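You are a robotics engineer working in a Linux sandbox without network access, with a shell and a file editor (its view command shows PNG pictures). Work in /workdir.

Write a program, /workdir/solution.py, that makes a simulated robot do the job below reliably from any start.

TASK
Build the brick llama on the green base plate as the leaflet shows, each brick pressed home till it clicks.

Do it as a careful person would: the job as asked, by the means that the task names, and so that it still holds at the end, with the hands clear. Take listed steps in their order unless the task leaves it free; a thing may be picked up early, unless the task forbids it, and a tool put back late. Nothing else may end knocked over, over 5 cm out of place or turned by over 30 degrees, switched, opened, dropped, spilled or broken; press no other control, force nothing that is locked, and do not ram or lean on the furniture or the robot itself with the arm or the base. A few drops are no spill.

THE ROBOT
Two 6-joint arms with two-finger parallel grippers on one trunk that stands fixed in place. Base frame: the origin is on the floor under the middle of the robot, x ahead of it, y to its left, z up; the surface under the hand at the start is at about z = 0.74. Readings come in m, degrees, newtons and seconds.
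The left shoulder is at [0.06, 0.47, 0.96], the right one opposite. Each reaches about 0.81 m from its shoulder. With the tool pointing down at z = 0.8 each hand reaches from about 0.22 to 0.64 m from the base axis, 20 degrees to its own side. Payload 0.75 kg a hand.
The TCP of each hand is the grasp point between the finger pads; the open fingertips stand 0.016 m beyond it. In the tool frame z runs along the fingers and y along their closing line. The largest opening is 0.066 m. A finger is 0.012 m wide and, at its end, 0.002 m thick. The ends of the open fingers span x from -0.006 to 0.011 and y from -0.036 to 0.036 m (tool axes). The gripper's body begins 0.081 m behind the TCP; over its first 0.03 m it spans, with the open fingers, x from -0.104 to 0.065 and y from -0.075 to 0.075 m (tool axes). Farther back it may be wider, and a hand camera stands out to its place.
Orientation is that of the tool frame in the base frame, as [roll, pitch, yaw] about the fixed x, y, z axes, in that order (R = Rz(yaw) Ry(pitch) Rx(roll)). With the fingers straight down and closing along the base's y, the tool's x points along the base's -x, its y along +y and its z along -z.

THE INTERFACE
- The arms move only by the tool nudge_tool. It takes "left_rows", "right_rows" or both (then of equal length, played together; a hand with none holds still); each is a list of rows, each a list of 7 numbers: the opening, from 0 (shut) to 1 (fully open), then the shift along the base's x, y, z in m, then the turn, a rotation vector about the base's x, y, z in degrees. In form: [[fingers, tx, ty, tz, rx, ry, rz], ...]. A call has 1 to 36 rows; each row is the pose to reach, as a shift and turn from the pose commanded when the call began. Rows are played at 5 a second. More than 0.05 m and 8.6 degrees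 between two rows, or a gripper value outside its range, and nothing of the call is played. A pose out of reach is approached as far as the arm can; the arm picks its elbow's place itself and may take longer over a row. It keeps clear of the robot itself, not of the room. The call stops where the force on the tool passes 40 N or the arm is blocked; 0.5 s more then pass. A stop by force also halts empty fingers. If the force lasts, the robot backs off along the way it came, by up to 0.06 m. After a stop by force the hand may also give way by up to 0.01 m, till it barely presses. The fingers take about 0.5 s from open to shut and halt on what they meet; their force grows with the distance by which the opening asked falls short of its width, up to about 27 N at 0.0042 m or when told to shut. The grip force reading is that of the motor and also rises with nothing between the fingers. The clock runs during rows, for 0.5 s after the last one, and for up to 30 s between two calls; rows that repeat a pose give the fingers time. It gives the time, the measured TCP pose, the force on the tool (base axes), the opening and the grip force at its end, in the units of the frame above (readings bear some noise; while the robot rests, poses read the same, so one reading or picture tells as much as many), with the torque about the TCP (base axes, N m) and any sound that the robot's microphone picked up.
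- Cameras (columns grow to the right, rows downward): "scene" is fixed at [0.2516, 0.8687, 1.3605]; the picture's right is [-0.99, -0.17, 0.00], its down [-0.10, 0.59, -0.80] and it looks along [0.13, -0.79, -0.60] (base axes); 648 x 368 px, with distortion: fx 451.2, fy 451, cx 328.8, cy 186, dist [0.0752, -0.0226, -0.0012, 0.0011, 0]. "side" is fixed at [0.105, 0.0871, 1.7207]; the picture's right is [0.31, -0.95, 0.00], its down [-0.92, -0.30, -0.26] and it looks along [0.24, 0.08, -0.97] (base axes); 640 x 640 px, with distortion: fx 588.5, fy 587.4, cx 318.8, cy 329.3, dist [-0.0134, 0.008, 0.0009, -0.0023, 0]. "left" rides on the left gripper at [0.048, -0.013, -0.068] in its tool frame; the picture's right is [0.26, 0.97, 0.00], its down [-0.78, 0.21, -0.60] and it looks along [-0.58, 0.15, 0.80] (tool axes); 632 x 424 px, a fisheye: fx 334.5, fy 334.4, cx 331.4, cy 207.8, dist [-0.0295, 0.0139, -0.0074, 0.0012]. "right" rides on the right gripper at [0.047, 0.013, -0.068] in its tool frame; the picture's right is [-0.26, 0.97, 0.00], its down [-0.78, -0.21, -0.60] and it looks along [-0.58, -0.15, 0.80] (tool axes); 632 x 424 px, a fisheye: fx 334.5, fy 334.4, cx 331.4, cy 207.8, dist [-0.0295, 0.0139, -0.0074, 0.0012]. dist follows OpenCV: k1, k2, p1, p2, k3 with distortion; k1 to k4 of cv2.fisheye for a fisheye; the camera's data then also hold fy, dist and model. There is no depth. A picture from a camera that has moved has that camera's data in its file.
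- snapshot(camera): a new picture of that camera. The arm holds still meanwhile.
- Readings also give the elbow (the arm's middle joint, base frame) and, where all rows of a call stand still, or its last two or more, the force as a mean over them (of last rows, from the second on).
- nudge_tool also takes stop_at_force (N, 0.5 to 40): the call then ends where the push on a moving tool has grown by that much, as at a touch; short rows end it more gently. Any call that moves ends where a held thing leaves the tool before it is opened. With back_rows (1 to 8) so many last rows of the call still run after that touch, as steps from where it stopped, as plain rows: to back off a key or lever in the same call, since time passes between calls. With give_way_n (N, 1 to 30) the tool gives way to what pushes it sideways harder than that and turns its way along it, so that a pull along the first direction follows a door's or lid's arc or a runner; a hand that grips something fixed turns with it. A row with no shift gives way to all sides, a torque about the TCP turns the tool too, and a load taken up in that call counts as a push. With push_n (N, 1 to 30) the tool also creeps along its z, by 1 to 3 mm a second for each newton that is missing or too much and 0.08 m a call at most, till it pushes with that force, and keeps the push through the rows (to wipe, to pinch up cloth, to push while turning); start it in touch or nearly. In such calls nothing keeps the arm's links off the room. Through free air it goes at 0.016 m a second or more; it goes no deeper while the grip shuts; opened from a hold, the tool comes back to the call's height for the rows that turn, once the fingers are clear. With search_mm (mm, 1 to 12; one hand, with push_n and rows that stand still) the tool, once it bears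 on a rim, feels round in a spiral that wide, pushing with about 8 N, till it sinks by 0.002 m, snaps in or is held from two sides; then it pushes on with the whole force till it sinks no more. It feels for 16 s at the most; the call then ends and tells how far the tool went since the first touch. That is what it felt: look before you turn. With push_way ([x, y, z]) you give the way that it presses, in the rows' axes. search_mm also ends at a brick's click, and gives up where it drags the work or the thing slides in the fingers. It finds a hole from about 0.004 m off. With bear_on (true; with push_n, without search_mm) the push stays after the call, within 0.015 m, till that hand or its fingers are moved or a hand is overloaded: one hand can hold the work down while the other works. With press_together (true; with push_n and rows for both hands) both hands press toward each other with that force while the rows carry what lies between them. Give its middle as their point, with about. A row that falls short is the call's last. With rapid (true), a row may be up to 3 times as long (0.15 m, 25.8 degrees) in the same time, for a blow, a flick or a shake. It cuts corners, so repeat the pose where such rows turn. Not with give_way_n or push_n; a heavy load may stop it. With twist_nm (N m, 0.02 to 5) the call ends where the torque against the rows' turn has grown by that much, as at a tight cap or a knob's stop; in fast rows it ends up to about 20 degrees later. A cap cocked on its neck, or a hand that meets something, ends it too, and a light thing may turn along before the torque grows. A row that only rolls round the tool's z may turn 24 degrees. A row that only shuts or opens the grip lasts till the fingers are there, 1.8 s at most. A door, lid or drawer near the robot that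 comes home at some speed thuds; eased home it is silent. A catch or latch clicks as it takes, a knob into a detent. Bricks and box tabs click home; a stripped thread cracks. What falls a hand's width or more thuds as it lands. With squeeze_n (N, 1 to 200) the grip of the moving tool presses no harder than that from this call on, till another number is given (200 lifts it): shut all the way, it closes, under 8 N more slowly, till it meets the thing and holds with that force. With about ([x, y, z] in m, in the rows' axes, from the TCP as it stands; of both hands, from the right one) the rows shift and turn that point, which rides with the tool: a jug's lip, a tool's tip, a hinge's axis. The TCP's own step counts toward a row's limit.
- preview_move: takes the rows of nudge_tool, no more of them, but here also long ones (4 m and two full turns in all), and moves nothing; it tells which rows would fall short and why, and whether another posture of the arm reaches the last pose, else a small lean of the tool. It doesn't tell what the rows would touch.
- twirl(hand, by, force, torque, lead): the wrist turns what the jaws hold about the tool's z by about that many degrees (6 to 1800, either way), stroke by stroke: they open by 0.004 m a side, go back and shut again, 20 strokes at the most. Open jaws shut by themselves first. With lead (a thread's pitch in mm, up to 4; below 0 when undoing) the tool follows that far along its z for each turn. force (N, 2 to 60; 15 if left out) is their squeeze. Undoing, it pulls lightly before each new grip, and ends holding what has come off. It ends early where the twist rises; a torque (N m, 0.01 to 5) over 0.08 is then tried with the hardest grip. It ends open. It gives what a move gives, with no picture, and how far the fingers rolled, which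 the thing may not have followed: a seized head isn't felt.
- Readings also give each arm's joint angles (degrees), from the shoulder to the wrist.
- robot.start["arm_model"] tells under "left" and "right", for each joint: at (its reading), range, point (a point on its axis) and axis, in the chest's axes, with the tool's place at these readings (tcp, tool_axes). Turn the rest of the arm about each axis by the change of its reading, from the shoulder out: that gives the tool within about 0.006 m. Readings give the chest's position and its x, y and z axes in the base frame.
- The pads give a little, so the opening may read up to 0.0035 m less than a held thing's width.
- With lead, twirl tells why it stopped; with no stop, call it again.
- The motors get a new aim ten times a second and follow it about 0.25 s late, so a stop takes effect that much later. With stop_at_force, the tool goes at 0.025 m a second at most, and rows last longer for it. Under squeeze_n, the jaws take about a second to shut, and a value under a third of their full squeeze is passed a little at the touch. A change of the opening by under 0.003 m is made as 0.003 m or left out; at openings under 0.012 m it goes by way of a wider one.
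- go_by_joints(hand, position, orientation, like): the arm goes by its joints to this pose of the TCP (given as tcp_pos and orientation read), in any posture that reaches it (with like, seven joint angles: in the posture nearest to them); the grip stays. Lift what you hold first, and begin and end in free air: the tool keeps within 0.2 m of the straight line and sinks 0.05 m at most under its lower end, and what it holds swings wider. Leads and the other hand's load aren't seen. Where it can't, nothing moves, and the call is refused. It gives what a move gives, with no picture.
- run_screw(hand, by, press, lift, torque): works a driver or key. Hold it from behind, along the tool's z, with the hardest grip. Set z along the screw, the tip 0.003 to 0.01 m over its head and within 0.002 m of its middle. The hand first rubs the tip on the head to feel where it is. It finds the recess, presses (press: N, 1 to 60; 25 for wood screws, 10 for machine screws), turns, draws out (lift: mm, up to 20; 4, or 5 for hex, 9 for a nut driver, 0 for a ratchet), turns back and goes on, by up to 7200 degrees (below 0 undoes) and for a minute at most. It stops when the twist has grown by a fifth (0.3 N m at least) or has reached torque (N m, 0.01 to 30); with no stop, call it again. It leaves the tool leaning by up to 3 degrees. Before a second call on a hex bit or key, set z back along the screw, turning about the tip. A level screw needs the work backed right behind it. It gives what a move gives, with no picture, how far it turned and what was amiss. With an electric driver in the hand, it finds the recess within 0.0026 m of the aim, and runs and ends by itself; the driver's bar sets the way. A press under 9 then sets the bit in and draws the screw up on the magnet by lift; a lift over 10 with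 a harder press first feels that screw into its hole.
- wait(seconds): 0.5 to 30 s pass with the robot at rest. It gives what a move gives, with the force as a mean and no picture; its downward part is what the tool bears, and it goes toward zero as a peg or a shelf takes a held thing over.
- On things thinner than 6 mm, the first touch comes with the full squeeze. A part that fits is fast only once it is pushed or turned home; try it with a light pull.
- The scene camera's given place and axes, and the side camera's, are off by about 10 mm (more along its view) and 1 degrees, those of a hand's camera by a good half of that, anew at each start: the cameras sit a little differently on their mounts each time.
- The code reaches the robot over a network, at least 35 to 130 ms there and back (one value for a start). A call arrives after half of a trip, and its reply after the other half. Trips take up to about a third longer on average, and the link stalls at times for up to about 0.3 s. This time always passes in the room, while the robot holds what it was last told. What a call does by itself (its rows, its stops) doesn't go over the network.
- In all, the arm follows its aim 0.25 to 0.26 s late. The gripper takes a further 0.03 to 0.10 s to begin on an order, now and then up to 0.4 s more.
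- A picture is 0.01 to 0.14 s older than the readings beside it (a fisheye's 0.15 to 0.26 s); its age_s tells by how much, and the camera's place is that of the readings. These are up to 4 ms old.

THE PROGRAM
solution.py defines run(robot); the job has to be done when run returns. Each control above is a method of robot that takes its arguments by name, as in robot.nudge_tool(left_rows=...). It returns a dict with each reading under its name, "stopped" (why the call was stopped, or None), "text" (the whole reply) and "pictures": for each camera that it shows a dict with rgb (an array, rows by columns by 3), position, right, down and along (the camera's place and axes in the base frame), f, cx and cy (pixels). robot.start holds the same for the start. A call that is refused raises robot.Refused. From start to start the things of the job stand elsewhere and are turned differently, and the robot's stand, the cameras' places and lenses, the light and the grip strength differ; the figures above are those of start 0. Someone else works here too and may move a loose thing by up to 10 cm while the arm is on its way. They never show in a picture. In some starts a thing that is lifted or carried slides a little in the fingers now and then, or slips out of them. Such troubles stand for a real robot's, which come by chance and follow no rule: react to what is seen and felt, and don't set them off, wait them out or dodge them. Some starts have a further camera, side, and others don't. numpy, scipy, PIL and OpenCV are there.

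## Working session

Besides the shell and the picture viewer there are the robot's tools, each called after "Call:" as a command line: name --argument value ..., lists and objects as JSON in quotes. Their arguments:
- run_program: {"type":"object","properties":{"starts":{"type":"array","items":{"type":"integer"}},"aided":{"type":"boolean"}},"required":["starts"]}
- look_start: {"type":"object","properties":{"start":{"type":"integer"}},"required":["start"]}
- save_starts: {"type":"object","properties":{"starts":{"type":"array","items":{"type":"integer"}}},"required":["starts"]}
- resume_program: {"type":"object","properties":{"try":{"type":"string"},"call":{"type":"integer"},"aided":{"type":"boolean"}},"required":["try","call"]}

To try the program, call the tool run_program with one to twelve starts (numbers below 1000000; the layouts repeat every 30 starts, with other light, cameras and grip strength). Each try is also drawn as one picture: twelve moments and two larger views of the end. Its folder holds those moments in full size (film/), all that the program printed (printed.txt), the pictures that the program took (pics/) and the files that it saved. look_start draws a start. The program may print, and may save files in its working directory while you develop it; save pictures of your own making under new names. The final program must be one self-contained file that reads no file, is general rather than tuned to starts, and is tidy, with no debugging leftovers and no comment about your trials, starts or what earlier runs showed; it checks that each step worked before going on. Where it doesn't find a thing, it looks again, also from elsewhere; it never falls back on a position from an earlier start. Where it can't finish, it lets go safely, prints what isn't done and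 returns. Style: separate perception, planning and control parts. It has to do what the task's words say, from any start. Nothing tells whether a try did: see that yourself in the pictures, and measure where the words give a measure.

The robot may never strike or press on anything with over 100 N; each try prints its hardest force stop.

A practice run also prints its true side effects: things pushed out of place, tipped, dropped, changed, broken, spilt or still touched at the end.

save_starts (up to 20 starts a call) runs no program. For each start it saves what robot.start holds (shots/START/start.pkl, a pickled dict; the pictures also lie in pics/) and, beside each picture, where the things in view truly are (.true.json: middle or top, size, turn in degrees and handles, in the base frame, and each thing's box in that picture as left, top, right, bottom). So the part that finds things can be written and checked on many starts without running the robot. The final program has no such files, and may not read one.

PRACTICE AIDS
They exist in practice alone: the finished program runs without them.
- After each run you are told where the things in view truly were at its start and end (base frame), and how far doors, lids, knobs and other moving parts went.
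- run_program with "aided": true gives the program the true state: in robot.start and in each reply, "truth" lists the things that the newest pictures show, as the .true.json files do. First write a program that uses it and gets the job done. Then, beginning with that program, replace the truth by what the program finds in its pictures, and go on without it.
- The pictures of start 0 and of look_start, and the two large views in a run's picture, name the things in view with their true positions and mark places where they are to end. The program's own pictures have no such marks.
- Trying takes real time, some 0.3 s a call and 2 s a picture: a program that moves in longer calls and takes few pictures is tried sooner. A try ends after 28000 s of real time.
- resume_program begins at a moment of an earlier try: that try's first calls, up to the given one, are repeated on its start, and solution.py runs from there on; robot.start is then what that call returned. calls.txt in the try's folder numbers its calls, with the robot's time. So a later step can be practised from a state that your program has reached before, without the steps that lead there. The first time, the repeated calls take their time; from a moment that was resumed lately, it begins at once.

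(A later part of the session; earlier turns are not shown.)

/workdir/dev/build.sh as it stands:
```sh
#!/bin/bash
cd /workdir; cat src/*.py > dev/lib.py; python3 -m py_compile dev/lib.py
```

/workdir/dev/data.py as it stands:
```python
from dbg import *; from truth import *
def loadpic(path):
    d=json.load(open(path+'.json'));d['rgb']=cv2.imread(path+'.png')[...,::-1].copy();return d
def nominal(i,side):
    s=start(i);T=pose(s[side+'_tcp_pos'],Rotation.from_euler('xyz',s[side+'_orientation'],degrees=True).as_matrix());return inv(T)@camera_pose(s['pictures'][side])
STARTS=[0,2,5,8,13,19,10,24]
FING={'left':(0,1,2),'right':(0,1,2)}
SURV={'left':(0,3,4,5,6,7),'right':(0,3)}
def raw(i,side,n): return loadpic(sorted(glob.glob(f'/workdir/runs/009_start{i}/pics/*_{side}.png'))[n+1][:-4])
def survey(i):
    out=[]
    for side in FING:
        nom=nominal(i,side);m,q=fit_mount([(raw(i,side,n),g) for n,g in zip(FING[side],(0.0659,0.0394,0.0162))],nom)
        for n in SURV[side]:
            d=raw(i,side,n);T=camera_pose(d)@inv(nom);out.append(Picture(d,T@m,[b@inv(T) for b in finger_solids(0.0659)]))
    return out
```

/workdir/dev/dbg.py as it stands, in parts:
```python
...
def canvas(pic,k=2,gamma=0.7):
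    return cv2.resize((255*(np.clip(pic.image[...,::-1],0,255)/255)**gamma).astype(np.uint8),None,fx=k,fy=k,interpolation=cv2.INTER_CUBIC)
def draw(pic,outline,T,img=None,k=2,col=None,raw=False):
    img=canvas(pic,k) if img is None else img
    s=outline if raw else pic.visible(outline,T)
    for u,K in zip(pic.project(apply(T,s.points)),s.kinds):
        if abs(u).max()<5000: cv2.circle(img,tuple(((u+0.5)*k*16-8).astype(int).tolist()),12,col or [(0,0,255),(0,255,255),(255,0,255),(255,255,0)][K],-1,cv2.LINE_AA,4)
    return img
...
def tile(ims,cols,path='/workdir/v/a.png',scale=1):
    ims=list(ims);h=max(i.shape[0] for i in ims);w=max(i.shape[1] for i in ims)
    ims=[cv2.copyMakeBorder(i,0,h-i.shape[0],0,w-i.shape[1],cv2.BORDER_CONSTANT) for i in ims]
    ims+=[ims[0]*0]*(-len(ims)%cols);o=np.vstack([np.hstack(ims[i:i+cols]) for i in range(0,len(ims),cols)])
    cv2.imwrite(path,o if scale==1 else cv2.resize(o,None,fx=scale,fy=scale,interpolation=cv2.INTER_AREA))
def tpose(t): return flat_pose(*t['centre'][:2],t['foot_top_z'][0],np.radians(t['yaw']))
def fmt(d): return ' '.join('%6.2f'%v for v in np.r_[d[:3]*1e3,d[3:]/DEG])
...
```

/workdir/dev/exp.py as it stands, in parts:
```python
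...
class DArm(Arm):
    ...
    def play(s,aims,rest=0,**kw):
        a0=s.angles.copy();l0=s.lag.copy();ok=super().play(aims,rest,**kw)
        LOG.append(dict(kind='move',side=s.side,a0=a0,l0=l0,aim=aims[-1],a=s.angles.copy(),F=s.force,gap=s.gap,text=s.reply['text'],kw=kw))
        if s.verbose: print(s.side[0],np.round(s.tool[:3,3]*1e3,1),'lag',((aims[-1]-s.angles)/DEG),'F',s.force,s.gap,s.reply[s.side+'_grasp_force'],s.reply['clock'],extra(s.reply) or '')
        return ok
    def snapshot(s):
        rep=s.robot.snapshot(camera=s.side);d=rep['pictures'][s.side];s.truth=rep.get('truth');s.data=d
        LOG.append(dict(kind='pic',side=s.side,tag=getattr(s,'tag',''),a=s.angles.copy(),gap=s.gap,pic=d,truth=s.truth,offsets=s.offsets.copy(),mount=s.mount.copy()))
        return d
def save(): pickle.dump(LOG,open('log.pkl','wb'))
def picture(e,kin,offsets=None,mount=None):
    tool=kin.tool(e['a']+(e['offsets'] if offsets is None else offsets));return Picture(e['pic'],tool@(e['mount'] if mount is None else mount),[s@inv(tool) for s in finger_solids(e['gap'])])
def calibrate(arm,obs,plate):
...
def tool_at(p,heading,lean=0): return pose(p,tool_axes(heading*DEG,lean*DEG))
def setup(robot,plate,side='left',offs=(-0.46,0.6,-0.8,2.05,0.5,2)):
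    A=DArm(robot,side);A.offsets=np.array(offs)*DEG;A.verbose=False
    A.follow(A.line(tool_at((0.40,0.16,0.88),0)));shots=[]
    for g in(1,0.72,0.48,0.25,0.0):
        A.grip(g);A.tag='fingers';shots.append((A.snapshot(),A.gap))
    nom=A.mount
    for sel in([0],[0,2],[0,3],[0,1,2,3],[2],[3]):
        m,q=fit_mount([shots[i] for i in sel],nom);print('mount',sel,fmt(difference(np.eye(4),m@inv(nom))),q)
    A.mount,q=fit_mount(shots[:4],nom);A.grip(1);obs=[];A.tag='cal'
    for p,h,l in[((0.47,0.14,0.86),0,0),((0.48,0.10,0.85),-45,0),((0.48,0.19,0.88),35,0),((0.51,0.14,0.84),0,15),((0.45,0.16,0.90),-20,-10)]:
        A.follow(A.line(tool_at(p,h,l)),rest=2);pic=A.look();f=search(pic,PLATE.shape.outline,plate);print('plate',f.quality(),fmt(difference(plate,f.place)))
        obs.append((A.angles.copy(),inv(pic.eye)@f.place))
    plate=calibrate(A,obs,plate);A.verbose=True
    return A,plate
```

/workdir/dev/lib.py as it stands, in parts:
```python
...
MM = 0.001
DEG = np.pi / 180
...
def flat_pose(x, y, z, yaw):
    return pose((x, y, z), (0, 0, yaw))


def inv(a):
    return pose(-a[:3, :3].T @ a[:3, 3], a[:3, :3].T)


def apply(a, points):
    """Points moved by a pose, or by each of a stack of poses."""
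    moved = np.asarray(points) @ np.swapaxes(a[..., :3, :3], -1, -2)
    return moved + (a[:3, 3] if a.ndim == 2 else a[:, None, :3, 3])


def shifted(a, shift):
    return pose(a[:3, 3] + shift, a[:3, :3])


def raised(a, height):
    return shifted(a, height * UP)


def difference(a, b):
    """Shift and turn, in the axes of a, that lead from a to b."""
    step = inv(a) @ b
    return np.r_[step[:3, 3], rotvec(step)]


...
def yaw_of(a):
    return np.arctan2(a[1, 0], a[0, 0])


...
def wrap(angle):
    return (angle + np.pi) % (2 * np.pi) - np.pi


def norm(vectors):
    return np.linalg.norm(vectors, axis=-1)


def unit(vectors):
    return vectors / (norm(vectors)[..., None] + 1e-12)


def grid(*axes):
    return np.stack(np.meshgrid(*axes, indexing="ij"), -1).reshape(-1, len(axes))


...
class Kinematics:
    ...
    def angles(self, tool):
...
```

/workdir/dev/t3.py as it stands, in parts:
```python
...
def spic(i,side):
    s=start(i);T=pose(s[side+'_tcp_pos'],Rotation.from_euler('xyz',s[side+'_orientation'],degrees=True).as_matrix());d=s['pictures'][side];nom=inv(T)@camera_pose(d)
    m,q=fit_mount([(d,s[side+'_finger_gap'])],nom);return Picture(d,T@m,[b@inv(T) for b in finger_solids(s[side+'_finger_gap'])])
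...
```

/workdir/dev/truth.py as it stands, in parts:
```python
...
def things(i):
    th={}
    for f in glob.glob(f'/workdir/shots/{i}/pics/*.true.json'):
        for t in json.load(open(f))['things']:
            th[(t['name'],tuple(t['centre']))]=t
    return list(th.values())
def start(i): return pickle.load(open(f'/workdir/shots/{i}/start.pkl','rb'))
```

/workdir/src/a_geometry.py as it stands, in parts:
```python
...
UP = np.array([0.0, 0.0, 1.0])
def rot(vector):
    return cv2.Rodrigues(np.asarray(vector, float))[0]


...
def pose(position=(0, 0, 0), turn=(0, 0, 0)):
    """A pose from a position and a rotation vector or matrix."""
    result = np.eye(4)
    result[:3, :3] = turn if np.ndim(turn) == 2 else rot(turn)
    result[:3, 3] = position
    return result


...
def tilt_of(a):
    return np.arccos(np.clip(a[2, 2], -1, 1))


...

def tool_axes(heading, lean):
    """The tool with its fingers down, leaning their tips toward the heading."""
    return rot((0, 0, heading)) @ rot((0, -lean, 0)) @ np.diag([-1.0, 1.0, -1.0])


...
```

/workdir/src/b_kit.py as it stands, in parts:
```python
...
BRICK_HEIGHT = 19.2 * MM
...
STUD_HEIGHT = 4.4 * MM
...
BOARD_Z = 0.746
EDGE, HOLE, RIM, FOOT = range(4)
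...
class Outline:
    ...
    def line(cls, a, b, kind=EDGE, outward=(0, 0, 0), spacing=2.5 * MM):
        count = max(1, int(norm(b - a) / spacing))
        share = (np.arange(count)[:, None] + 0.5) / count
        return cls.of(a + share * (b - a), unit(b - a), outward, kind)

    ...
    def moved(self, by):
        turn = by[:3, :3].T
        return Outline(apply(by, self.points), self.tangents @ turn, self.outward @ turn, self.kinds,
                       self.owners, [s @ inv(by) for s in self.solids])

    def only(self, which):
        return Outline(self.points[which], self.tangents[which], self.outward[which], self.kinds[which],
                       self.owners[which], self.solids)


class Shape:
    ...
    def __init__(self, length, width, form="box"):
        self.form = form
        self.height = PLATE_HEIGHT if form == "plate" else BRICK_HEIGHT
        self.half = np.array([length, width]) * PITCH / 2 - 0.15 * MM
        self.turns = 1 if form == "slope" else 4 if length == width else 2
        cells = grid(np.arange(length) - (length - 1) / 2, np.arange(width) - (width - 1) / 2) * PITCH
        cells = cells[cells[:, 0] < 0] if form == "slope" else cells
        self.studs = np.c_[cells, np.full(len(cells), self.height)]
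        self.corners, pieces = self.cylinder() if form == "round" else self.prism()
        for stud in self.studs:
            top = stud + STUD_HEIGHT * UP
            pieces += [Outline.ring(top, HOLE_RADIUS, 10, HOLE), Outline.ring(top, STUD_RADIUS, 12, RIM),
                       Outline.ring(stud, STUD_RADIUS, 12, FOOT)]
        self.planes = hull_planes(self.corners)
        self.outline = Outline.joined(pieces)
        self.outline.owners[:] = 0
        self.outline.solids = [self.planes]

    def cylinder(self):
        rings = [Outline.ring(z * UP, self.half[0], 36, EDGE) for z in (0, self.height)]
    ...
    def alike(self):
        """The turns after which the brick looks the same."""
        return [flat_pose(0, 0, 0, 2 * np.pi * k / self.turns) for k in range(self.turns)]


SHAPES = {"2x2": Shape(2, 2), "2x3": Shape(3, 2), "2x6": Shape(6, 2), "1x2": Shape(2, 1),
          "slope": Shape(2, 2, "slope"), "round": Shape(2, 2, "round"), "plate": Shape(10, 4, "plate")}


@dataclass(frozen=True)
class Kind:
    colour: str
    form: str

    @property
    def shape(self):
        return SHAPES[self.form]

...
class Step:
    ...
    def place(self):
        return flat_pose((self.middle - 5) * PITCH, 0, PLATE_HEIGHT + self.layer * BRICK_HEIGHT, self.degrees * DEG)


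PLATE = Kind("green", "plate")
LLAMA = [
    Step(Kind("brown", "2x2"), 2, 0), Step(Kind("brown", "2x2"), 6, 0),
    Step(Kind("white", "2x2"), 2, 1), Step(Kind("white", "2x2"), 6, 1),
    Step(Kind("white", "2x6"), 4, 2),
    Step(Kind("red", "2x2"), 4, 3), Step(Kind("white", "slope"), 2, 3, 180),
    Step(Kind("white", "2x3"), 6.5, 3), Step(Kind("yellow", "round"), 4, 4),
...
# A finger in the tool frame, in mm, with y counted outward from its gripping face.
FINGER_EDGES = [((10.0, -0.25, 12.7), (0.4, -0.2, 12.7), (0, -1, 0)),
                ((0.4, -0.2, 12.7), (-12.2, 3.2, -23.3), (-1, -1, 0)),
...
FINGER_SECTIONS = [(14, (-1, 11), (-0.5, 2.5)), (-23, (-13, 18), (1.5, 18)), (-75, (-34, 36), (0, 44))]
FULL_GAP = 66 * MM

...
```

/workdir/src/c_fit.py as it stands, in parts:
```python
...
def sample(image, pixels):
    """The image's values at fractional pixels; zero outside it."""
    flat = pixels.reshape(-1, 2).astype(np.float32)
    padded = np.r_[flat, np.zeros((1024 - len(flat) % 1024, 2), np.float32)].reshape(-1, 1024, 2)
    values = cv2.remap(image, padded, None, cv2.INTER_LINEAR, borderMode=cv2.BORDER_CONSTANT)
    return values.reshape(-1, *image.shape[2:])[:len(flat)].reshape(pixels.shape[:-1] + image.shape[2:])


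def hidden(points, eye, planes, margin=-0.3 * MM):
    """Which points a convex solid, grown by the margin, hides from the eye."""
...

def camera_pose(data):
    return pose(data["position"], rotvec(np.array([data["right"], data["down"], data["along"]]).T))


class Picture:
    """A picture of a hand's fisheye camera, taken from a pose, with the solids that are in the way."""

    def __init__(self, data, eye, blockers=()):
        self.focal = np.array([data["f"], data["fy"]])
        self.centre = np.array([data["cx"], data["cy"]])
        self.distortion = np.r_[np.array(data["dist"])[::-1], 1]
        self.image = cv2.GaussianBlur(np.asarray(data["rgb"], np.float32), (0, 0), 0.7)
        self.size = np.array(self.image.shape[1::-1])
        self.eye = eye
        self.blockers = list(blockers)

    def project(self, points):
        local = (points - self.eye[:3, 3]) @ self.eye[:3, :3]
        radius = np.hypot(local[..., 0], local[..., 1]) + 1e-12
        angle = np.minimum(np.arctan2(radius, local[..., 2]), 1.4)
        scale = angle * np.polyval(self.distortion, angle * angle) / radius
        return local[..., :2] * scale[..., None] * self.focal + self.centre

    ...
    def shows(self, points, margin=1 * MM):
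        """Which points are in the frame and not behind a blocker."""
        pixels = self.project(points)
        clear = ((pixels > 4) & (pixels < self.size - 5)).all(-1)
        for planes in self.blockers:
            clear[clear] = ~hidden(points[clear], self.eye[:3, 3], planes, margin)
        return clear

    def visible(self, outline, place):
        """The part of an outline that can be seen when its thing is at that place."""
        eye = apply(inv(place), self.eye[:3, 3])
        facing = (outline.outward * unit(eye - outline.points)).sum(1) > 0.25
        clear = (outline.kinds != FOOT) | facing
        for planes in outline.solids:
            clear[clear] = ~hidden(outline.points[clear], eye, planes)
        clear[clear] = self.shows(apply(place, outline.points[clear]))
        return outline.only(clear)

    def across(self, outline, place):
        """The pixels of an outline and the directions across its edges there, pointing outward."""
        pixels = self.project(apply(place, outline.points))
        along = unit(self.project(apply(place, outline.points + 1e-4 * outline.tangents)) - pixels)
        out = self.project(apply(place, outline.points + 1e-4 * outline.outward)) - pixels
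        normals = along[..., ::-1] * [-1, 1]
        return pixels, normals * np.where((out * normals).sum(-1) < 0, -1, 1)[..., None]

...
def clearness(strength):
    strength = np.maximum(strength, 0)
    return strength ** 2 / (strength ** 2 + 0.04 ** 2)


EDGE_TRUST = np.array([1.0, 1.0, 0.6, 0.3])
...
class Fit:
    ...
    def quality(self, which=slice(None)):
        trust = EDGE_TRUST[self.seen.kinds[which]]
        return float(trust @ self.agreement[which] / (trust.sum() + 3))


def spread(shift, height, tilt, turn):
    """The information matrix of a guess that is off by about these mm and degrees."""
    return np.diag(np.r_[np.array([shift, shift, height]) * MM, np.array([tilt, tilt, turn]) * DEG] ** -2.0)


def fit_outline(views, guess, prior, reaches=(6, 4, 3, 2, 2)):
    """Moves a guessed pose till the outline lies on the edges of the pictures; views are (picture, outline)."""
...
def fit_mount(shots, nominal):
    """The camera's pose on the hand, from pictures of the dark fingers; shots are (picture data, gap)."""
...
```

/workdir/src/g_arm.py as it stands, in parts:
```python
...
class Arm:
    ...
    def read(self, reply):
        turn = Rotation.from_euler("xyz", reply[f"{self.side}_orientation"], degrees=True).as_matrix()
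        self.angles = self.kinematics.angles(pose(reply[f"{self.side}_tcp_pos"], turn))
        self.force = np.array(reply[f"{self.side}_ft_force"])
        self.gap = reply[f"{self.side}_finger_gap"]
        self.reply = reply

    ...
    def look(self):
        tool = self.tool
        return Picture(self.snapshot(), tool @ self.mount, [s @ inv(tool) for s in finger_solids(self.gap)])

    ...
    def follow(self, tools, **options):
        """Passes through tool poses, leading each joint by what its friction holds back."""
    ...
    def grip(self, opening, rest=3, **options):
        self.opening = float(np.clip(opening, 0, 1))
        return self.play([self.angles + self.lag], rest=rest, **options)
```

```bash
cd /workdir; python3 - <<'EOF'
s=open('src/b_kit.py').read()
a=s.index('FINGER_EDGES =');b=s.index('FULL_GAP')
s=s[:a]+'''FINGER_EDGES = [((8.4, 0.4, 16), (-0.3, 0.3, 16), (0, -1, 0)),
                ((-0.3, 0.3, 16), (-13.6, 4.0, -20), (-1, -1, 0)),
                ((9.5, 2.5, 16), (16.5, 18.5, -20), (1, 1, 1))]
FINGER_SECTIONS = [(16, (-0.5, 9.5), (0, 2.5)), (-20, (-14, 17), (2.5, 18.5)), (-72, (-35, 34), (0, 43))]
'''+s[b:]
open('src/b_kit.py','w').write(s)
s=open('dev/data.py').read()
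s=s.replace("[(raw(i,side,n),g) for n,g in zip(FING[side],(0.0659,0.0394,0.0162))]","[(raw(i,side,n),0.0659) for n in SURV[side][:2]]")
open('dev/data.py','w').write(s)
EOF
cat > src/d_detect.py <<'EOF'


AREA = np.array([[0.20, -0.42], [0.72, 0.58]])
CHANCE = 0.3


class Overhead:
    """A picture redrawn from straight above, one pixel to the mm, for matching outlines against its edges."""

    WAYS = 16

    def __init__(self, picture, low, high):
        self.picture, self.low = picture, low
        self.z = BOARD_Z + BRICK_HEIGHT
        xs, ys = (np.arange(a, b, 0.5 * MM) for a, b in zip(low, high))
        points = grid(xs, ys, [self.z]).reshape(len(xs), len(ys), 3)
        self.image = cv2.pyrDown(sample(picture.image, picture.project(points)))
        rough = points[::8, ::8]
        clear = picture.shows(rough.reshape(-1, 3), 2 * MM).reshape(rough.shape[:2])
        self.clear = cv2.resize(clear.astype(np.float32), self.image.shape[1::-1]) > 0.99
        level = cv2.blur(self.image.mean(2), (7, 7))[..., None] + 20
        dx, dy = (cv2.Sobel(self.image, cv2.CV_32F, *order) / (6 * level) for order in ((0, 1), (1, 0)))
        xx, yy, xy = (dx * dx).mean(2), (dy * dy).mean(2), (dx * dy).mean(2)
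        self.size = np.sqrt(xx + yy)
        self.way = 0.5 * np.arctan2(2 * xy, xx - yy)
        self.way += np.pi * (np.cos(self.way) * dx.mean(2) + np.sin(self.way) * dy.mean(2) < 0)
        self.weight = clearness(self.size) * (self.size / (cv2.dilate(self.size, np.ones((3, 3))) + 1e-6)) ** 2
        self.responses = self.edge_responses()

    def edge_responses(self):
        """For each direction, where an edge brightens toward it, and then where one runs across it at all."""
        signed = [cv2.dilate(self.weight * np.maximum(np.cos(self.way - angle), 0) ** 6, np.ones((3, 3)))
                  for angle in (np.arange(self.WAYS) * 2 * np.pi / self.WAYS).astype(np.float32)]
        either = np.maximum(signed, np.roll(signed, self.WAYS // 2, 0))
        return np.concatenate([signed, either]).astype(np.float32) * self.clear - np.float32(CHANCE) * self.clear

    def spots(self):
        """Places with edges in more than one direction, the strongest first."""
        weight = self.weight * self.clear
        total, cos, sin = (cv2.GaussianBlur(weight * part, (0, 0), 9)
                           for part in (1, np.cos(2 * self.way), np.sin(2 * self.way)))
        busy = total - np.hypot(cos, sin)
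        peaks = np.argwhere((busy == cv2.dilate(busy, np.ones((21, 21)))) & (busy > 0.03))
        return self.low + peaks[np.argsort(-busy[tuple(peaks.T)])] * MM

    def flatten(self, points):
        eye = self.picture.eye[:3, 3]
        rays = points - eye
        return (eye[:2] + rays[:, :2] * ((self.z - eye[2]) / rays[:, 2:]) - self.low) / MM

    def match(self, shape, place, radius):
        """The best level shift of a brick from a place, by up to the radius, and its score."""
        seen = facing(shape.sketch, apply(inv(place), self.picture.eye[:3, 3])).moved(place)
        pixels = self.flatten(seen.points)
        along, out = (self.flatten(seen.points + 1e-4 * v) - pixels for v in (seen.tangents, seen.outward))
        normals = along[:, ::-1] * [-1, 1]
        flip = ((normals * out).sum(1) < 0) ^ (seen.kinds == RIM)
        ways = np.round((np.arctan2(normals[:, 1], normals[:, 0]) / np.pi + flip) * self.WAYS / 2).astype(int)
        maps = ways % self.WAYS + self.WAYS * np.isin(seen.kinds, (EDGE, FOOT))
        steps = np.arange(-int(radius / MM), int(radius / MM) + 1, 2)
        rows, columns = (np.clip(np.round(pixels[:, k, None]).astype(int) + steps, 0, self.clear.shape[k] - 1)
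                         for k in (0, 1))
        values = self.responses[maps[:, None, None], rows[:, :, None], columns[:, None, :]]
        scores = np.tensordot(EDGE_TRUST[seen.kinds], values, 1)
        best = np.unravel_index(np.argmax(scores), scores.shape)
        return scores[best], shifted(place, np.r_[steps[list(best)] * MM, 0])

    def search(self, shape, spot, radius, rests=(np.eye(4),)):
        """The few best poses of a shape near a spot."""
        stride = min(10 * DEG, 2.5 * MM / norm(shape.half))
        span = 2 * np.pi / shape.turns
        yaws = np.linspace(0, span, int(span / stride), endpoint=False)
        matches = [self.match(shape, flat_pose(*spot, BOARD_Z, yaw) @ rest, radius) for yaw in yaws for rest in rests]
        return sorted(matches, key=lambda match: -match[0])
EOF
python3 - <<'EOF'
s=open('/workdir/src/c_fit.py').read()
s=s.replace('''def camera_pose(data):''','''def facing(outline, eye):
    """The part of an outline that its own thing does not hide from the eye."""
    clear = (outline.kinds != FOOT) | ((outline.outward * unit(eye - outline.points)).sum(1) > 0.25)
    for planes in outline.solids:
        clear[clear] = ~hidden(outline.points[clear], eye, planes)
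    return outline.only(clear)


def camera_pose(data):''')
a=s.index('        eye = apply(inv(place), self.eye[:3, 3])');b=s.index('    def across')
s=s[:a]+'''        seen = facing(outline, apply(inv(place), self.eye[:3, 3]))
        return seen.only(self.shows(apply(place, seen.points)))

'''+s[b:]
open('/workdir/src/c_fit.py','w').write(s)
s=open('/workdir/src/b_kit.py').read()
s=s.replace("        self.outline.solids = [self.planes]\n","        self.outline.solids = [self.planes]\n        self.sketch = self.outline.only(slice(None, None, 2))\n")
open('/workdir/src/b_kit.py','w').write(s)
EOF
dev/build.sh; cd dev; cat > t5.py <<'EOF'
from data import *; import time
P=survey(int(sys.argv[1]));ims=[]
for p in [P[k] for k in(0,1,4,5,6,7)]:
    t=time.time();c=p.eye[:2,3];O=Overhead(p,np.maximum(c-[0.15,0.25],AREA[0]),np.minimum(c+[0.3,0.25],AREA[1]));sp=O.spots();print(time.time()-t,len(sp))
    im=(255*(O.image[...,::-1]/255)**0.7).astype(np.uint8).copy();im[...,2]=np.maximum(im[...,2],O.weight*O.clear*255)
    for s in sp: cv2.circle(im,tuple(((s-O.low)/MM)[::-1].astype(int).tolist()),4,(0,255,0),-1)
    ims.append(im[::-1,::-1])
tile(ims,3)
EOF
python3 t5.py 0
```

```text
0.19988536834716797 26
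0.1533796787261963 34
0.11781048774719238 22
0.11279463768005371 20
0.12539124488830566 20
0.14535284042358398 22
```

View /workdir/v/a.png

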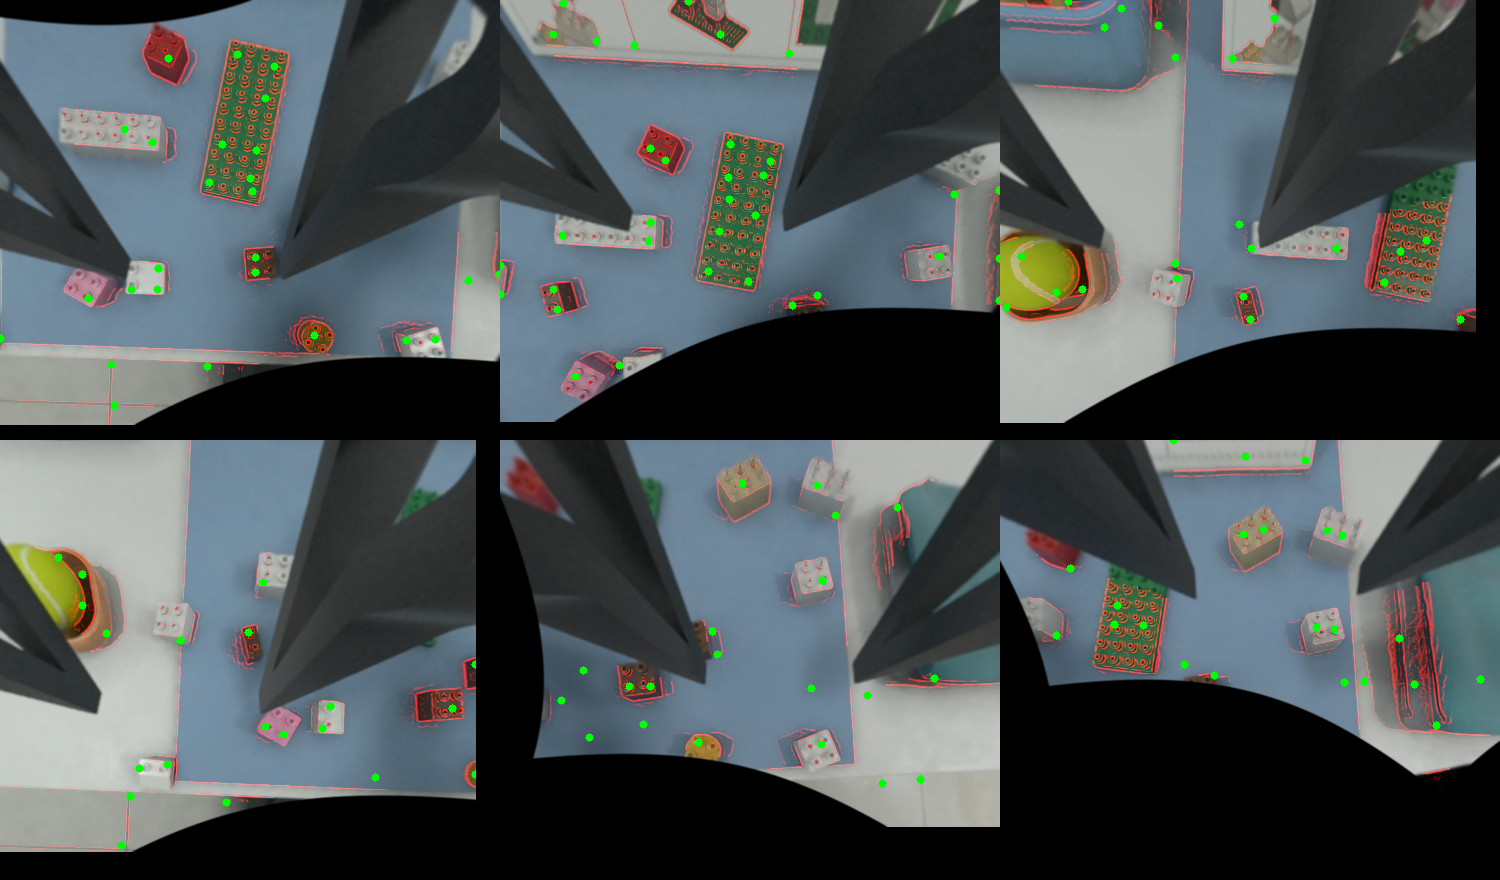

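```bash
cd /workdir/dev; cat > t6.py <<'EOF'
from data import *; import time
NAME={'two-by-two sloped':'slope','two-by-two':'2x2','two-by-three':'2x3','two-by-six':'2x6','one-by-two':'1x2','round':'round','base plate':'plate'}
def tkind(t):
    for k,v in NAME.items():
        if k in t['name']: return Kind(t['name'].split()[0],v)
def body(shape): 
    g=grid(*[np.linspace(-1,1,n) for n in(5,5)],np.linspace(0.2,1,3))*np.r_[shape.half-0.003,shape.height-0.001];return g[(g@shape.planes[:,:3].T+shape.planes[:,3]<-0.0005).all(1)]
if __name__=='__main__':
  rows=[]
  for i in range(30):
    st=start(i);tr=[(tkind(t),t) for t in things(i) if tkind(t)]
    from t3 import spic
    for p in ([spic(i,'left'),spic(i,'right')]+(survey(i)[::2] if i in STARTS else [])):
        c=p.eye[:2,3];O=Overhead(p,np.maximum(c-[0.15,0.25],AREA[0]),np.minimum(c+[0.3,0.25],AREA[1]))
        px=O.image[O.clear][::7];lg=np.log(px+8);blue=lg[:,2]-lg[:,0];mat=np.median(px[(blue>0.25)&(lg[:,2]-lg[:,1]>0.1)],0)
        for k,t in tr:
            T=tpose(t)
            if t['tilt']>3 or not p.shows(apply(T,k.shape.corners),0.006).all() or norm(T[:2,3]-c)>0.22: continue
            ms=[O.match(k.shape,T@flat_pose(0,0,0,a*DEG),0.026) for a in(-6,-3,0,3,6)];s,T=max(ms,key=lambda m:m[0])
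            f=fit_outline([(p,k.shape.outline)],T,spread(3,8,3,4),(4,3,2,2))
            rows.append((i,str(k),f.quality(),norm(T[:3,3]-p.eye[:3,3]),np.median(sample(p.image,p.project(apply(f.place,body(k.shape)))),0),mat))
  pickle.dump(rows,open('col.pkl','wb'))
  for c in('white','beige','pink','brown','red','yellow','green'):
    R=[r for r in rows if r[1].startswith(c)];v=np.array([np.log(r[4]+8)-np.log(r[5]+8) for r in R]);f=np.c_[v[:,0]-v[:,1],v[:,2]-v[:,1],v[:,1]]
    print(c,len(R),'q',np.percentile([r[2] for r in R],[5,50,95]),'rel',np.percentile(f,[3,50,97],axis=0).T.ravel(),'rgb',np.median([r[4] for r in R],0))
  m=np.log(np.array([r[5] for r in rows])+8);print('mat',np.percentile(np.c_[m[:,0]-m[:,1],m[:,2]-m[:,1],np.exp(m[:,1])],[0,3,50,97,100],axis=0).T)
EOF
time python3 t6.py
```

```text
white 115 q [0.45 0.6  0.76] rel [ 0.21  0.23  0.25 -0.23 -0.22 -0.19 -0.01  0.35  0.44] rgb [131.11 138.32 137.38]
beige 13 q [0.5  0.61 0.85] rel [ 0.33  0.33  0.35 -0.49 -0.47 -0.45 -0.22  0.02  0.17] rgb [103.08  95.45  69.71]
pink 12 q [0.47 0.59 0.75] rel [ 0.65  0.7   0.72 -0.01  0.02  0.03 -0.33 -0.14 -0.02] rgb [131.13  83.56 112.03]
brown 61 q [0.24 0.63 0.81] rel [ 0.2   0.52  0.6  -0.5  -0.39 -0.18 -1.08 -0.85  0.09] rgb [47.95 36.63 28.12]
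red 10 q [0.55 0.71 0.77] rel [ 1.11  1.33  1.46 -0.23 -0.21 -0.19 -1.38 -1.07 -0.77] rgb [99.08 30.19 29.59]
yellow 19 q [0.48 0.69 0.8 ] rel [ 0.51  0.57  0.6  -1.58 -1.39 -0.99 -0.63 -0.13  0.01] rgb [112.6   83.22  20.6 ]
green 6 q [0.47 0.71 0.8 ] rel [-0.68 -0.66 -0.64 -0.74 -0.73 -0.7  -0.37 -0.33 -0.3 ] rgb [22.84 69.87 38.46]
mat [[ -0.35  -0.34  -0.28  -0.21  -0.17]
 [  0.13   0.15   0.2    0.28   0.29]
 [ 81.28  83.64 104.03 124.86 136.24]]
real	0m22.793s
user	0m22.931s
sys	0m1.047s
```

```bash
cd /workdir; python3 - <<'EOF'
s=open('src/b_kit.py').read()
s=s.replace("        self.sketch = self.outline.only(slice(None, None, 2))\n","""        self.sketch = self.outline.only(slice(None, None, 2))
        self.middle = self.height / 2 * UP
        inner = grid(*[np.linspace(3 * MM - h, h - 3 * MM, int(h / (3 * MM))) for h in self.half],
                     np.linspace(3 * MM, self.height - 2 * MM, 3))
        self.filling = inner[outside(inner, self.planes) < -1.5 * MM]
""")
s=s.replace('''        return [flat_pose(0, 0, 0, 2 * np.pi * k / self.turns) for k in range(self.turns)]
''','''        return [flat_pose(0, 0, 0, 2 * np.pi * k / self.turns) for k in range(self.turns)]

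    def resting(self, turn):
        """The pose of the brick, so turned, with its middle over the origin and its lowest point at z = 0."""
        lowest = (np.r_[self.corners, self.studs + STUD_HEIGHT * UP] @ turn[2]).min()
        return pose(np.r_[-turn[:2] @ self.middle, -lowest], turn)

    def fallen(self):
        """The ways in which the brick can lie on a side or on its studs."""
        turns = [(90, 0, 0), (180, 0, 0)] + [(0, -90, 0)] * (self.turns < 4)
        turns += [(-90, 0, 0), (0, 135, 0)] * (self.form == "slope")
        return [self.resting(rot(np.array(turn) * DEG)) for turn in turns]
''')
open('src/b_kit.py','w').write(s)
s=open('src/a_geometry.py').read()
s=s.replace('''def tool_axes(''','''def outside(points, planes):
    """About how far points lie outside a convex solid; negative inside."""
    return (points @ planes[:, :3].T + planes[:, 3]).max(-1)


def tool_axes(''')
open('src/a_geometry.py','w').write(s)
s=open('src/d_detect.py').read()
a=s.index('    def search(')
s=s[:a]+'''    def search(self, shape, spot, radius, rest=np.eye(4)):
        """The poses of a shape near a spot with their scores, the best first."""
        stride = min(10 * DEG, 2.5 * MM / norm(shape.half))
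        span = 2 * np.pi / (shape.turns if abs(rest[2, 2]) > 0.99 else 1)
        yaws = np.linspace(0, span, int(span / stride), endpoint=False)
        matches = [self.match(shape, flat_pose(*spot, BOARD_Z, yaw) @ rest, radius) for yaw in yaws]
        return sorted(matches, key=lambda match: -match[0])

    def colours_near(self, spot):
        row, column = ((spot - self.low) / MM).astype(int)
        window = np.s_[max(row - 14, 0):row + 15, max(column - 14, 0):column + 15]
        names, counts = np.unique(self.picture.colours(self.image[window][self.clear[window]]), return_counts=True)
        return set(names[counts > 50])


@dataclass(eq=False)
class Thing:
    """A brick or the plate as a picture showed it."""

    kind: Kind
    place: np.ndarray
    quality: float = 1.0
    evidence: float = 0.0
    shown: float = 1.0
    distance: float = 0.0

    @property
    def middle(self):
        return apply(self.place, self.kind.shape.middle)

    @property
    def upright(self):
        return tilt_of(self.place) < 35 * DEG

    def gap_to(self, points):
        return outside(apply(inv(self.place), points), self.kind.shape.planes)

    def overlaps(self, other):
        level = shifted(other.place, (self.middle - other.middle) * UP)
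        return (self.gap_to(apply(level, other.kind.shape.filling)) < 0).mean() > 0.08


def judged(picture, kind, fit):
    """A fit as a thing, weighed by how well its edges and its colour agree with the picture."""
    shape = kind.shape
    filling = apply(fit.place, shape.filling)
    clear = picture.shows(filling)
    colours = picture.colours(sample(picture.image, picture.project(filling[clear])))
    purity = (colours == kind.colour).sum() / max(clear.sum(), 1)
    trust = EDGE_TRUST[fit.seen.kinds]
    evidence = trust @ (fit.agreement - CHANCE) - trust.sum() * max(0.9 - purity, 0)
    distance = norm(fit.place[:3, 3] - picture.eye[:3, 3])
    return Thing(kind, fit.place, fit.quality() * min(purity / 0.9, 1), evidence, clear.mean(), distance)


def refined(picture, kind, place, doubt=(3, 5, 5, 5)):
    """A roughly placed thing, fitted to the picture; the doubt is as for spread."""
    scale = picture.focal[0] / norm(place[:3, 3] - picture.eye[:3, 3]) * MM
    first = np.clip(3 * scale, 4, 10)
    turn = np.kron(np.eye(2), place[:3, :3])
    fit = fit_outline([(picture, kind.shape.outline)], place, turn.T @ spread(*doubt) @ turn,
                      (first, 0.65 * first, 3, 2, 2))
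    return judged(picture, kind, fit)


def find_things(picture, kinds, centre, radius, fallen=False):
    """The things of these kinds in a square of the table; with fallen, also bricks that lie on a side."""
    low, high = np.maximum(centre[:2] - radius, AREA[0]), np.minimum(centre[:2] + radius, AREA[1])
    if min(high - low) < 0.04:
        return []
    overhead = Overhead(picture, low, high)
    found = []
    for spot in overhead.spots()[:40]:
        if any(t.quality > 0.5 and t.gap_to(np.r_[spot, t.middle[2]]) < 8 * MM for t in found):
            continue
        colours = overhead.colours_near(spot)
        guesses = []
        for kind in (kind for kind in kinds if kind.colour in colours):
            shape = kind.shape
            for rest in [np.eye(4)] + (shape.fallen() if fallen and kind != PLATE else []):
                matches = overhead.search(shape, spot, norm(shape.half) + 4 * MM, rest)
                guesses += [(score, kind, place) for score, place in matches[:1] if score > 0]
        guesses.sort(key=lambda guess: -guess[0])
        found += [refined(picture, kind, place) for score, kind, place in guesses[:5] if score > 0.4 * guesses[0][0]]
    kept = []
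    for thing in sorted(found, key=lambda t: -t.evidence):
        if thing.evidence > 3 and not any(other.overlaps(thing) or thing.overlaps(other) for other in kept):
            kept.append(thing)
    return kept
'''
open('src/d_detect.py','w').write(s)
s=open('src/c_fit.py').read()
s=s.replace('''class Picture:''','''# Colours as red, blue and brightness against the play board's, in the terms of hue_of.
PALETTE = {"board": (0, 0, 0), "white": (0.23, -0.22, 0.06), "beige": (0.33, -0.47, 0), "pink": (0.70, 0.02, -0.04),
           "brown": (0.54, -0.41, -0.27), "red": (1.30, -0.21, -0.32), "yellow": (0.57, -1.35, -0.05),
           "green": (-0.66, -0.73, -0.10), "black": (0.23, -0.20, -0.45), "teal": (-0.40, -0.20, 0)}


def hue_of(rgb):
    red, green, blue = np.moveaxis(np.log(np.asarray(rgb, float) + 8), -1, 0)
    return np.stack([red - green, blue - green, 0.3 * green], -1)


def board_hue(data):
    """The hue of the blue play board, which tells the camera's colour cast."""
    hues = hue_of(np.asarray(data["rgb"])[::4, ::4]).reshape(-1, 3)
    hue = np.array([-0.28, 0.2, 1.42])
    for width in (0.2, 0.12):
        alike = hues[norm(hues - hue) < width]
        hue = np.median(alike, 0) if len(alike) > 200 else hue
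    return hue


class Picture:''')
s=s.replace("    def __init__(self, data, eye, blockers=()):","    def __init__(self, data, eye, blockers=(), cast=None):")
s=s.replace("        self.blockers = list(blockers)\n","""        self.blockers = list(blockers)
        self.cast = board_hue(data) if cast is None else cast

    def colours(self, rgb):
        distances = norm((hue_of(rgb) - self.cast)[..., None, :] - np.array(list(PALETTE.values())))
        return np.array(list(PALETTE))[distances.argmin(-1)]
""")
open('src/c_fit.py','w').write(s)
EOF
dev/build.sh; cd dev; cat > t7.py <<'EOF'
from t6 import *
KINDS=list(dict.fromkeys([s.kind for s in LLAMA]))+[PLATE]
ims=[];stats=[]
for i in map(int,sys.argv[1:]):
    tr=[(tkind(t),t) for t in things(i) if tkind(t)];got=set();t0=time.time()
    for p in survey(i):
        c=p.eye[:2,3]+[0.07,0];F=find_things(p,KINDS,c,0.22);im=canvas(p,1)
        for f in F:
            j=np.argmin([norm(f.middle[:2]-t['centre'][:2])+(k!=f.kind)*0.01 for k,t in tr]);k,t=tr[j];d=norm(f.middle[:2]-t['centre'][:2]);ok=k==f.kind and d<0.04
            stats.append((ok,f.quality,f.evidence,f.shown,f.distance))
            if ok: got.add(j)
            else: print(' ',i,'false',f.kind,f.middle*1e3,'q%.2f e%.0f sh%.2f d%.2f'%(f.quality,f.evidence,f.shown,f.distance),k if d<0.05 else '')
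            draw(p,f.kind.shape.sketch,f.place,im,1,(0,255,0) if ok else (0,0,255))
        ims.append(im)
    print(i,'time',round(time.time()-t0),'missed',[(str(k),t['centre'][:2]) for j,(k,t) in enumerate(tr) if j not in got])
s=np.array(stats,float);print(np.percentile(s[s[:,0]>0][:,1:],[5,25,50,95],axis=0))
tile(ims[:6],3,scale=0.85)
EOF
python3 t7.py 0 13
```

```text
  0 false white slope [195.3  258.42 756.11] q0.47 e9 sh0.33 d0.29 
  0 false white slope [699.79 314.46 754.93] q0.35 e8 sh1.00 d0.38 
  0 false white 2x2 [481.06 304.74 755.91] q0.60 e31 sh0.60 d0.30 white 2x6
  0 false brown 1x2 [396.23  67.2  755.79] q0.67 e16 sh0.17 d0.20 brown 2x2
  0 false white 2x3 [456.88 241.35 756.4 ] q0.43 e9 sh0.47 d0.32 white 2x6
0 time 49 missed [('brown 2x2', [0.399, 0.068])]
  13 false white slope [215.79 225.61 756.52] q0.39 e6 sh0.51 d0.27 
  13 false white slope [693.77 144.05 757.32] q0.32 e4 sh1.00 d0.33 
  13 false white 2x3 [531.58 268.55 760.05] q0.74 e102 sh1.00 d0.24 white 2x6
  13 false white slope [645.05 -81.56 754.88] q0.36 e10 sh1.00 d0.33 
  13 false white 2x2 [337.1  317.94 750.26] q0.56 e35 sh0.65 d0.25 white slope
  13 false white slope [248.12 300.55 756.35] q0.49 e14 sh0.38 d0.26 brown 1x2
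  13 false white slope [242.75 358.57 755.71] q0.43 e9 sh0.56 d0.25 
  13 false white slope [197.01 432.77 756.27] q0.50 e7 sh0.07 d0.28 
  13 false white 2x2 [ 442.57 -130.23  752.56] q0.52 e38 sh1.00 d0.26 white 2x3
  13 false white 2x3 [499.1  252.6  756.31] q0.60 e23 sh0.46 d0.33 white 2x6
13 time 45 missed [('yellow round', [0.563, -0.152])]
[[  0.41  14.13   0.3    0.22]
 [  0.57  42.29   0.77   0.24]
 [  0.67  54.68   1.     0.27]
 [  0.8  226.13   1.     0.34]]
```

View /workdir/v/a.png

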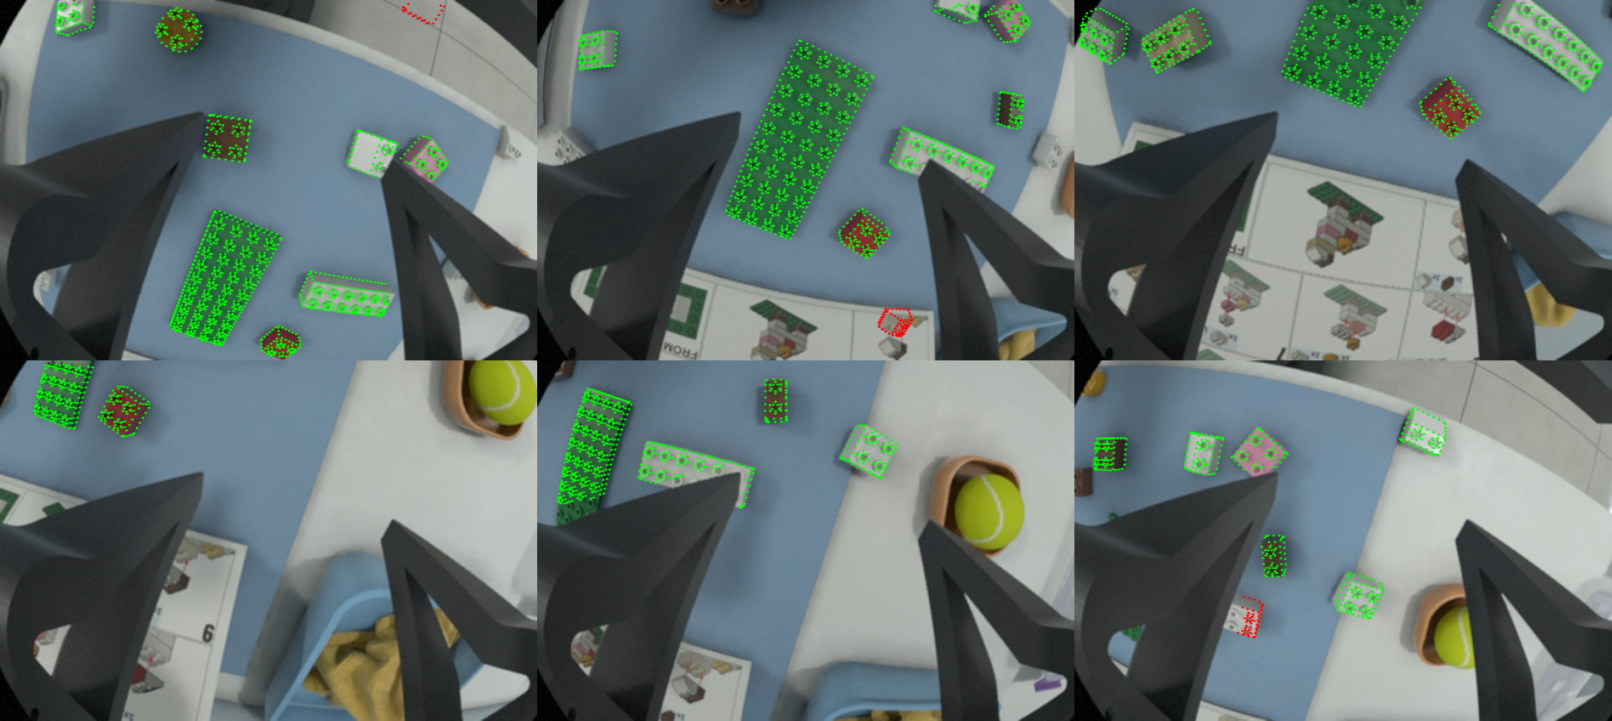

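```bash
cd /workdir; python3 - <<'EOF'
s=open('dev/exp.py').read()
a=s.index('def setup(')
s=s[:a]+'''def setup(robot,plate,side='left'):
    A=DArm(robot,side);A.verbose=False;obs=[];A.tag='cal';c=plate[:3,3];first=True
    for d,h,l in[((-0.04,0,0.13),0,0),((-0.03,-0.04,0.11),-45,0),((-0.03,0.04,0.13),35,0),((-0.0,0,0.10),0,15),((-0.06,0.02,0.15),-20,-10)]:
        A.follow(A.line(tool_at(c+d,h,l)),rest=2)
        if first:
            shots=[(A.snapshot(),A.gap)];A.grip(0.8);shots.append((A.snapshot(),A.gap));A.grip(1);nom=A.mount;A.mount,q=fit_mount(shots,nom);print('mount',fmt(difference(np.eye(4),A.mount@inv(nom))),q);first=False
        pic=A.look();f=find_things(pic,[PLATE],c,0.13)[0];f=refined(pic,PLATE,f.place,(10,10,10,10));P=min([f.place@a for a in PLATE.shape.alike()],key=lambda p:abs(wrap(yaw_of(p)-yaw_of(plate))));print('plate',f.quality,fmt(difference(plate,P)))
        obs.append((A.angles.copy(),inv(pic.eye)@P))
    plate=calibrate(A,obs,plate);A.verbose=True
    return A,plate
'''
open('dev/exp.py','w').write(s)
EOF
cat > solution.py <<'EOF'
import sys; sys.path.insert(0,'/workdir/dev')
from exp import *
def run(robot):
    try: main(robot)
    finally: save()
def main(robot):
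    A,plate=setup(robot,flat_pose(0.509,0.143,0.746,171*DEG))
    pickle.dump((A.offsets,A.mount,plate),open('/workdir/dev/cal0.pkl','wb'))
    A.grip(0.3)
    T=tool_at((0.40,0.18,0.80),0);A.follow(A.line(T),rest=1);A.follow(A.line(raised(T,-0.028),0.005),rest=2)
    A.tag='touch';g0=A.kinematics.angles(A.tool);aim0=A.angles+A.lag;T=A.tool
    for k in list(range(3,13,2))+list(range(13,40,2)):
        aim=aim0+A.kinematics.angles(raised(T,-k*MM))-g0
        print(k,end=' ');A.play([aim],rest=3)
        if k%8==5: A.look()
        if abs(A.force[2])>28: break
    for k in range(k-3,-20,-4):
        aim=aim0+A.kinematics.angles(raised(T,-k*MM))-g0
        print(k,end=' ');A.play([aim],rest=3)
    A.follow(A.line(raised(T,0.05)));A.grip(1)
EOF
```

```text
(no output)
```

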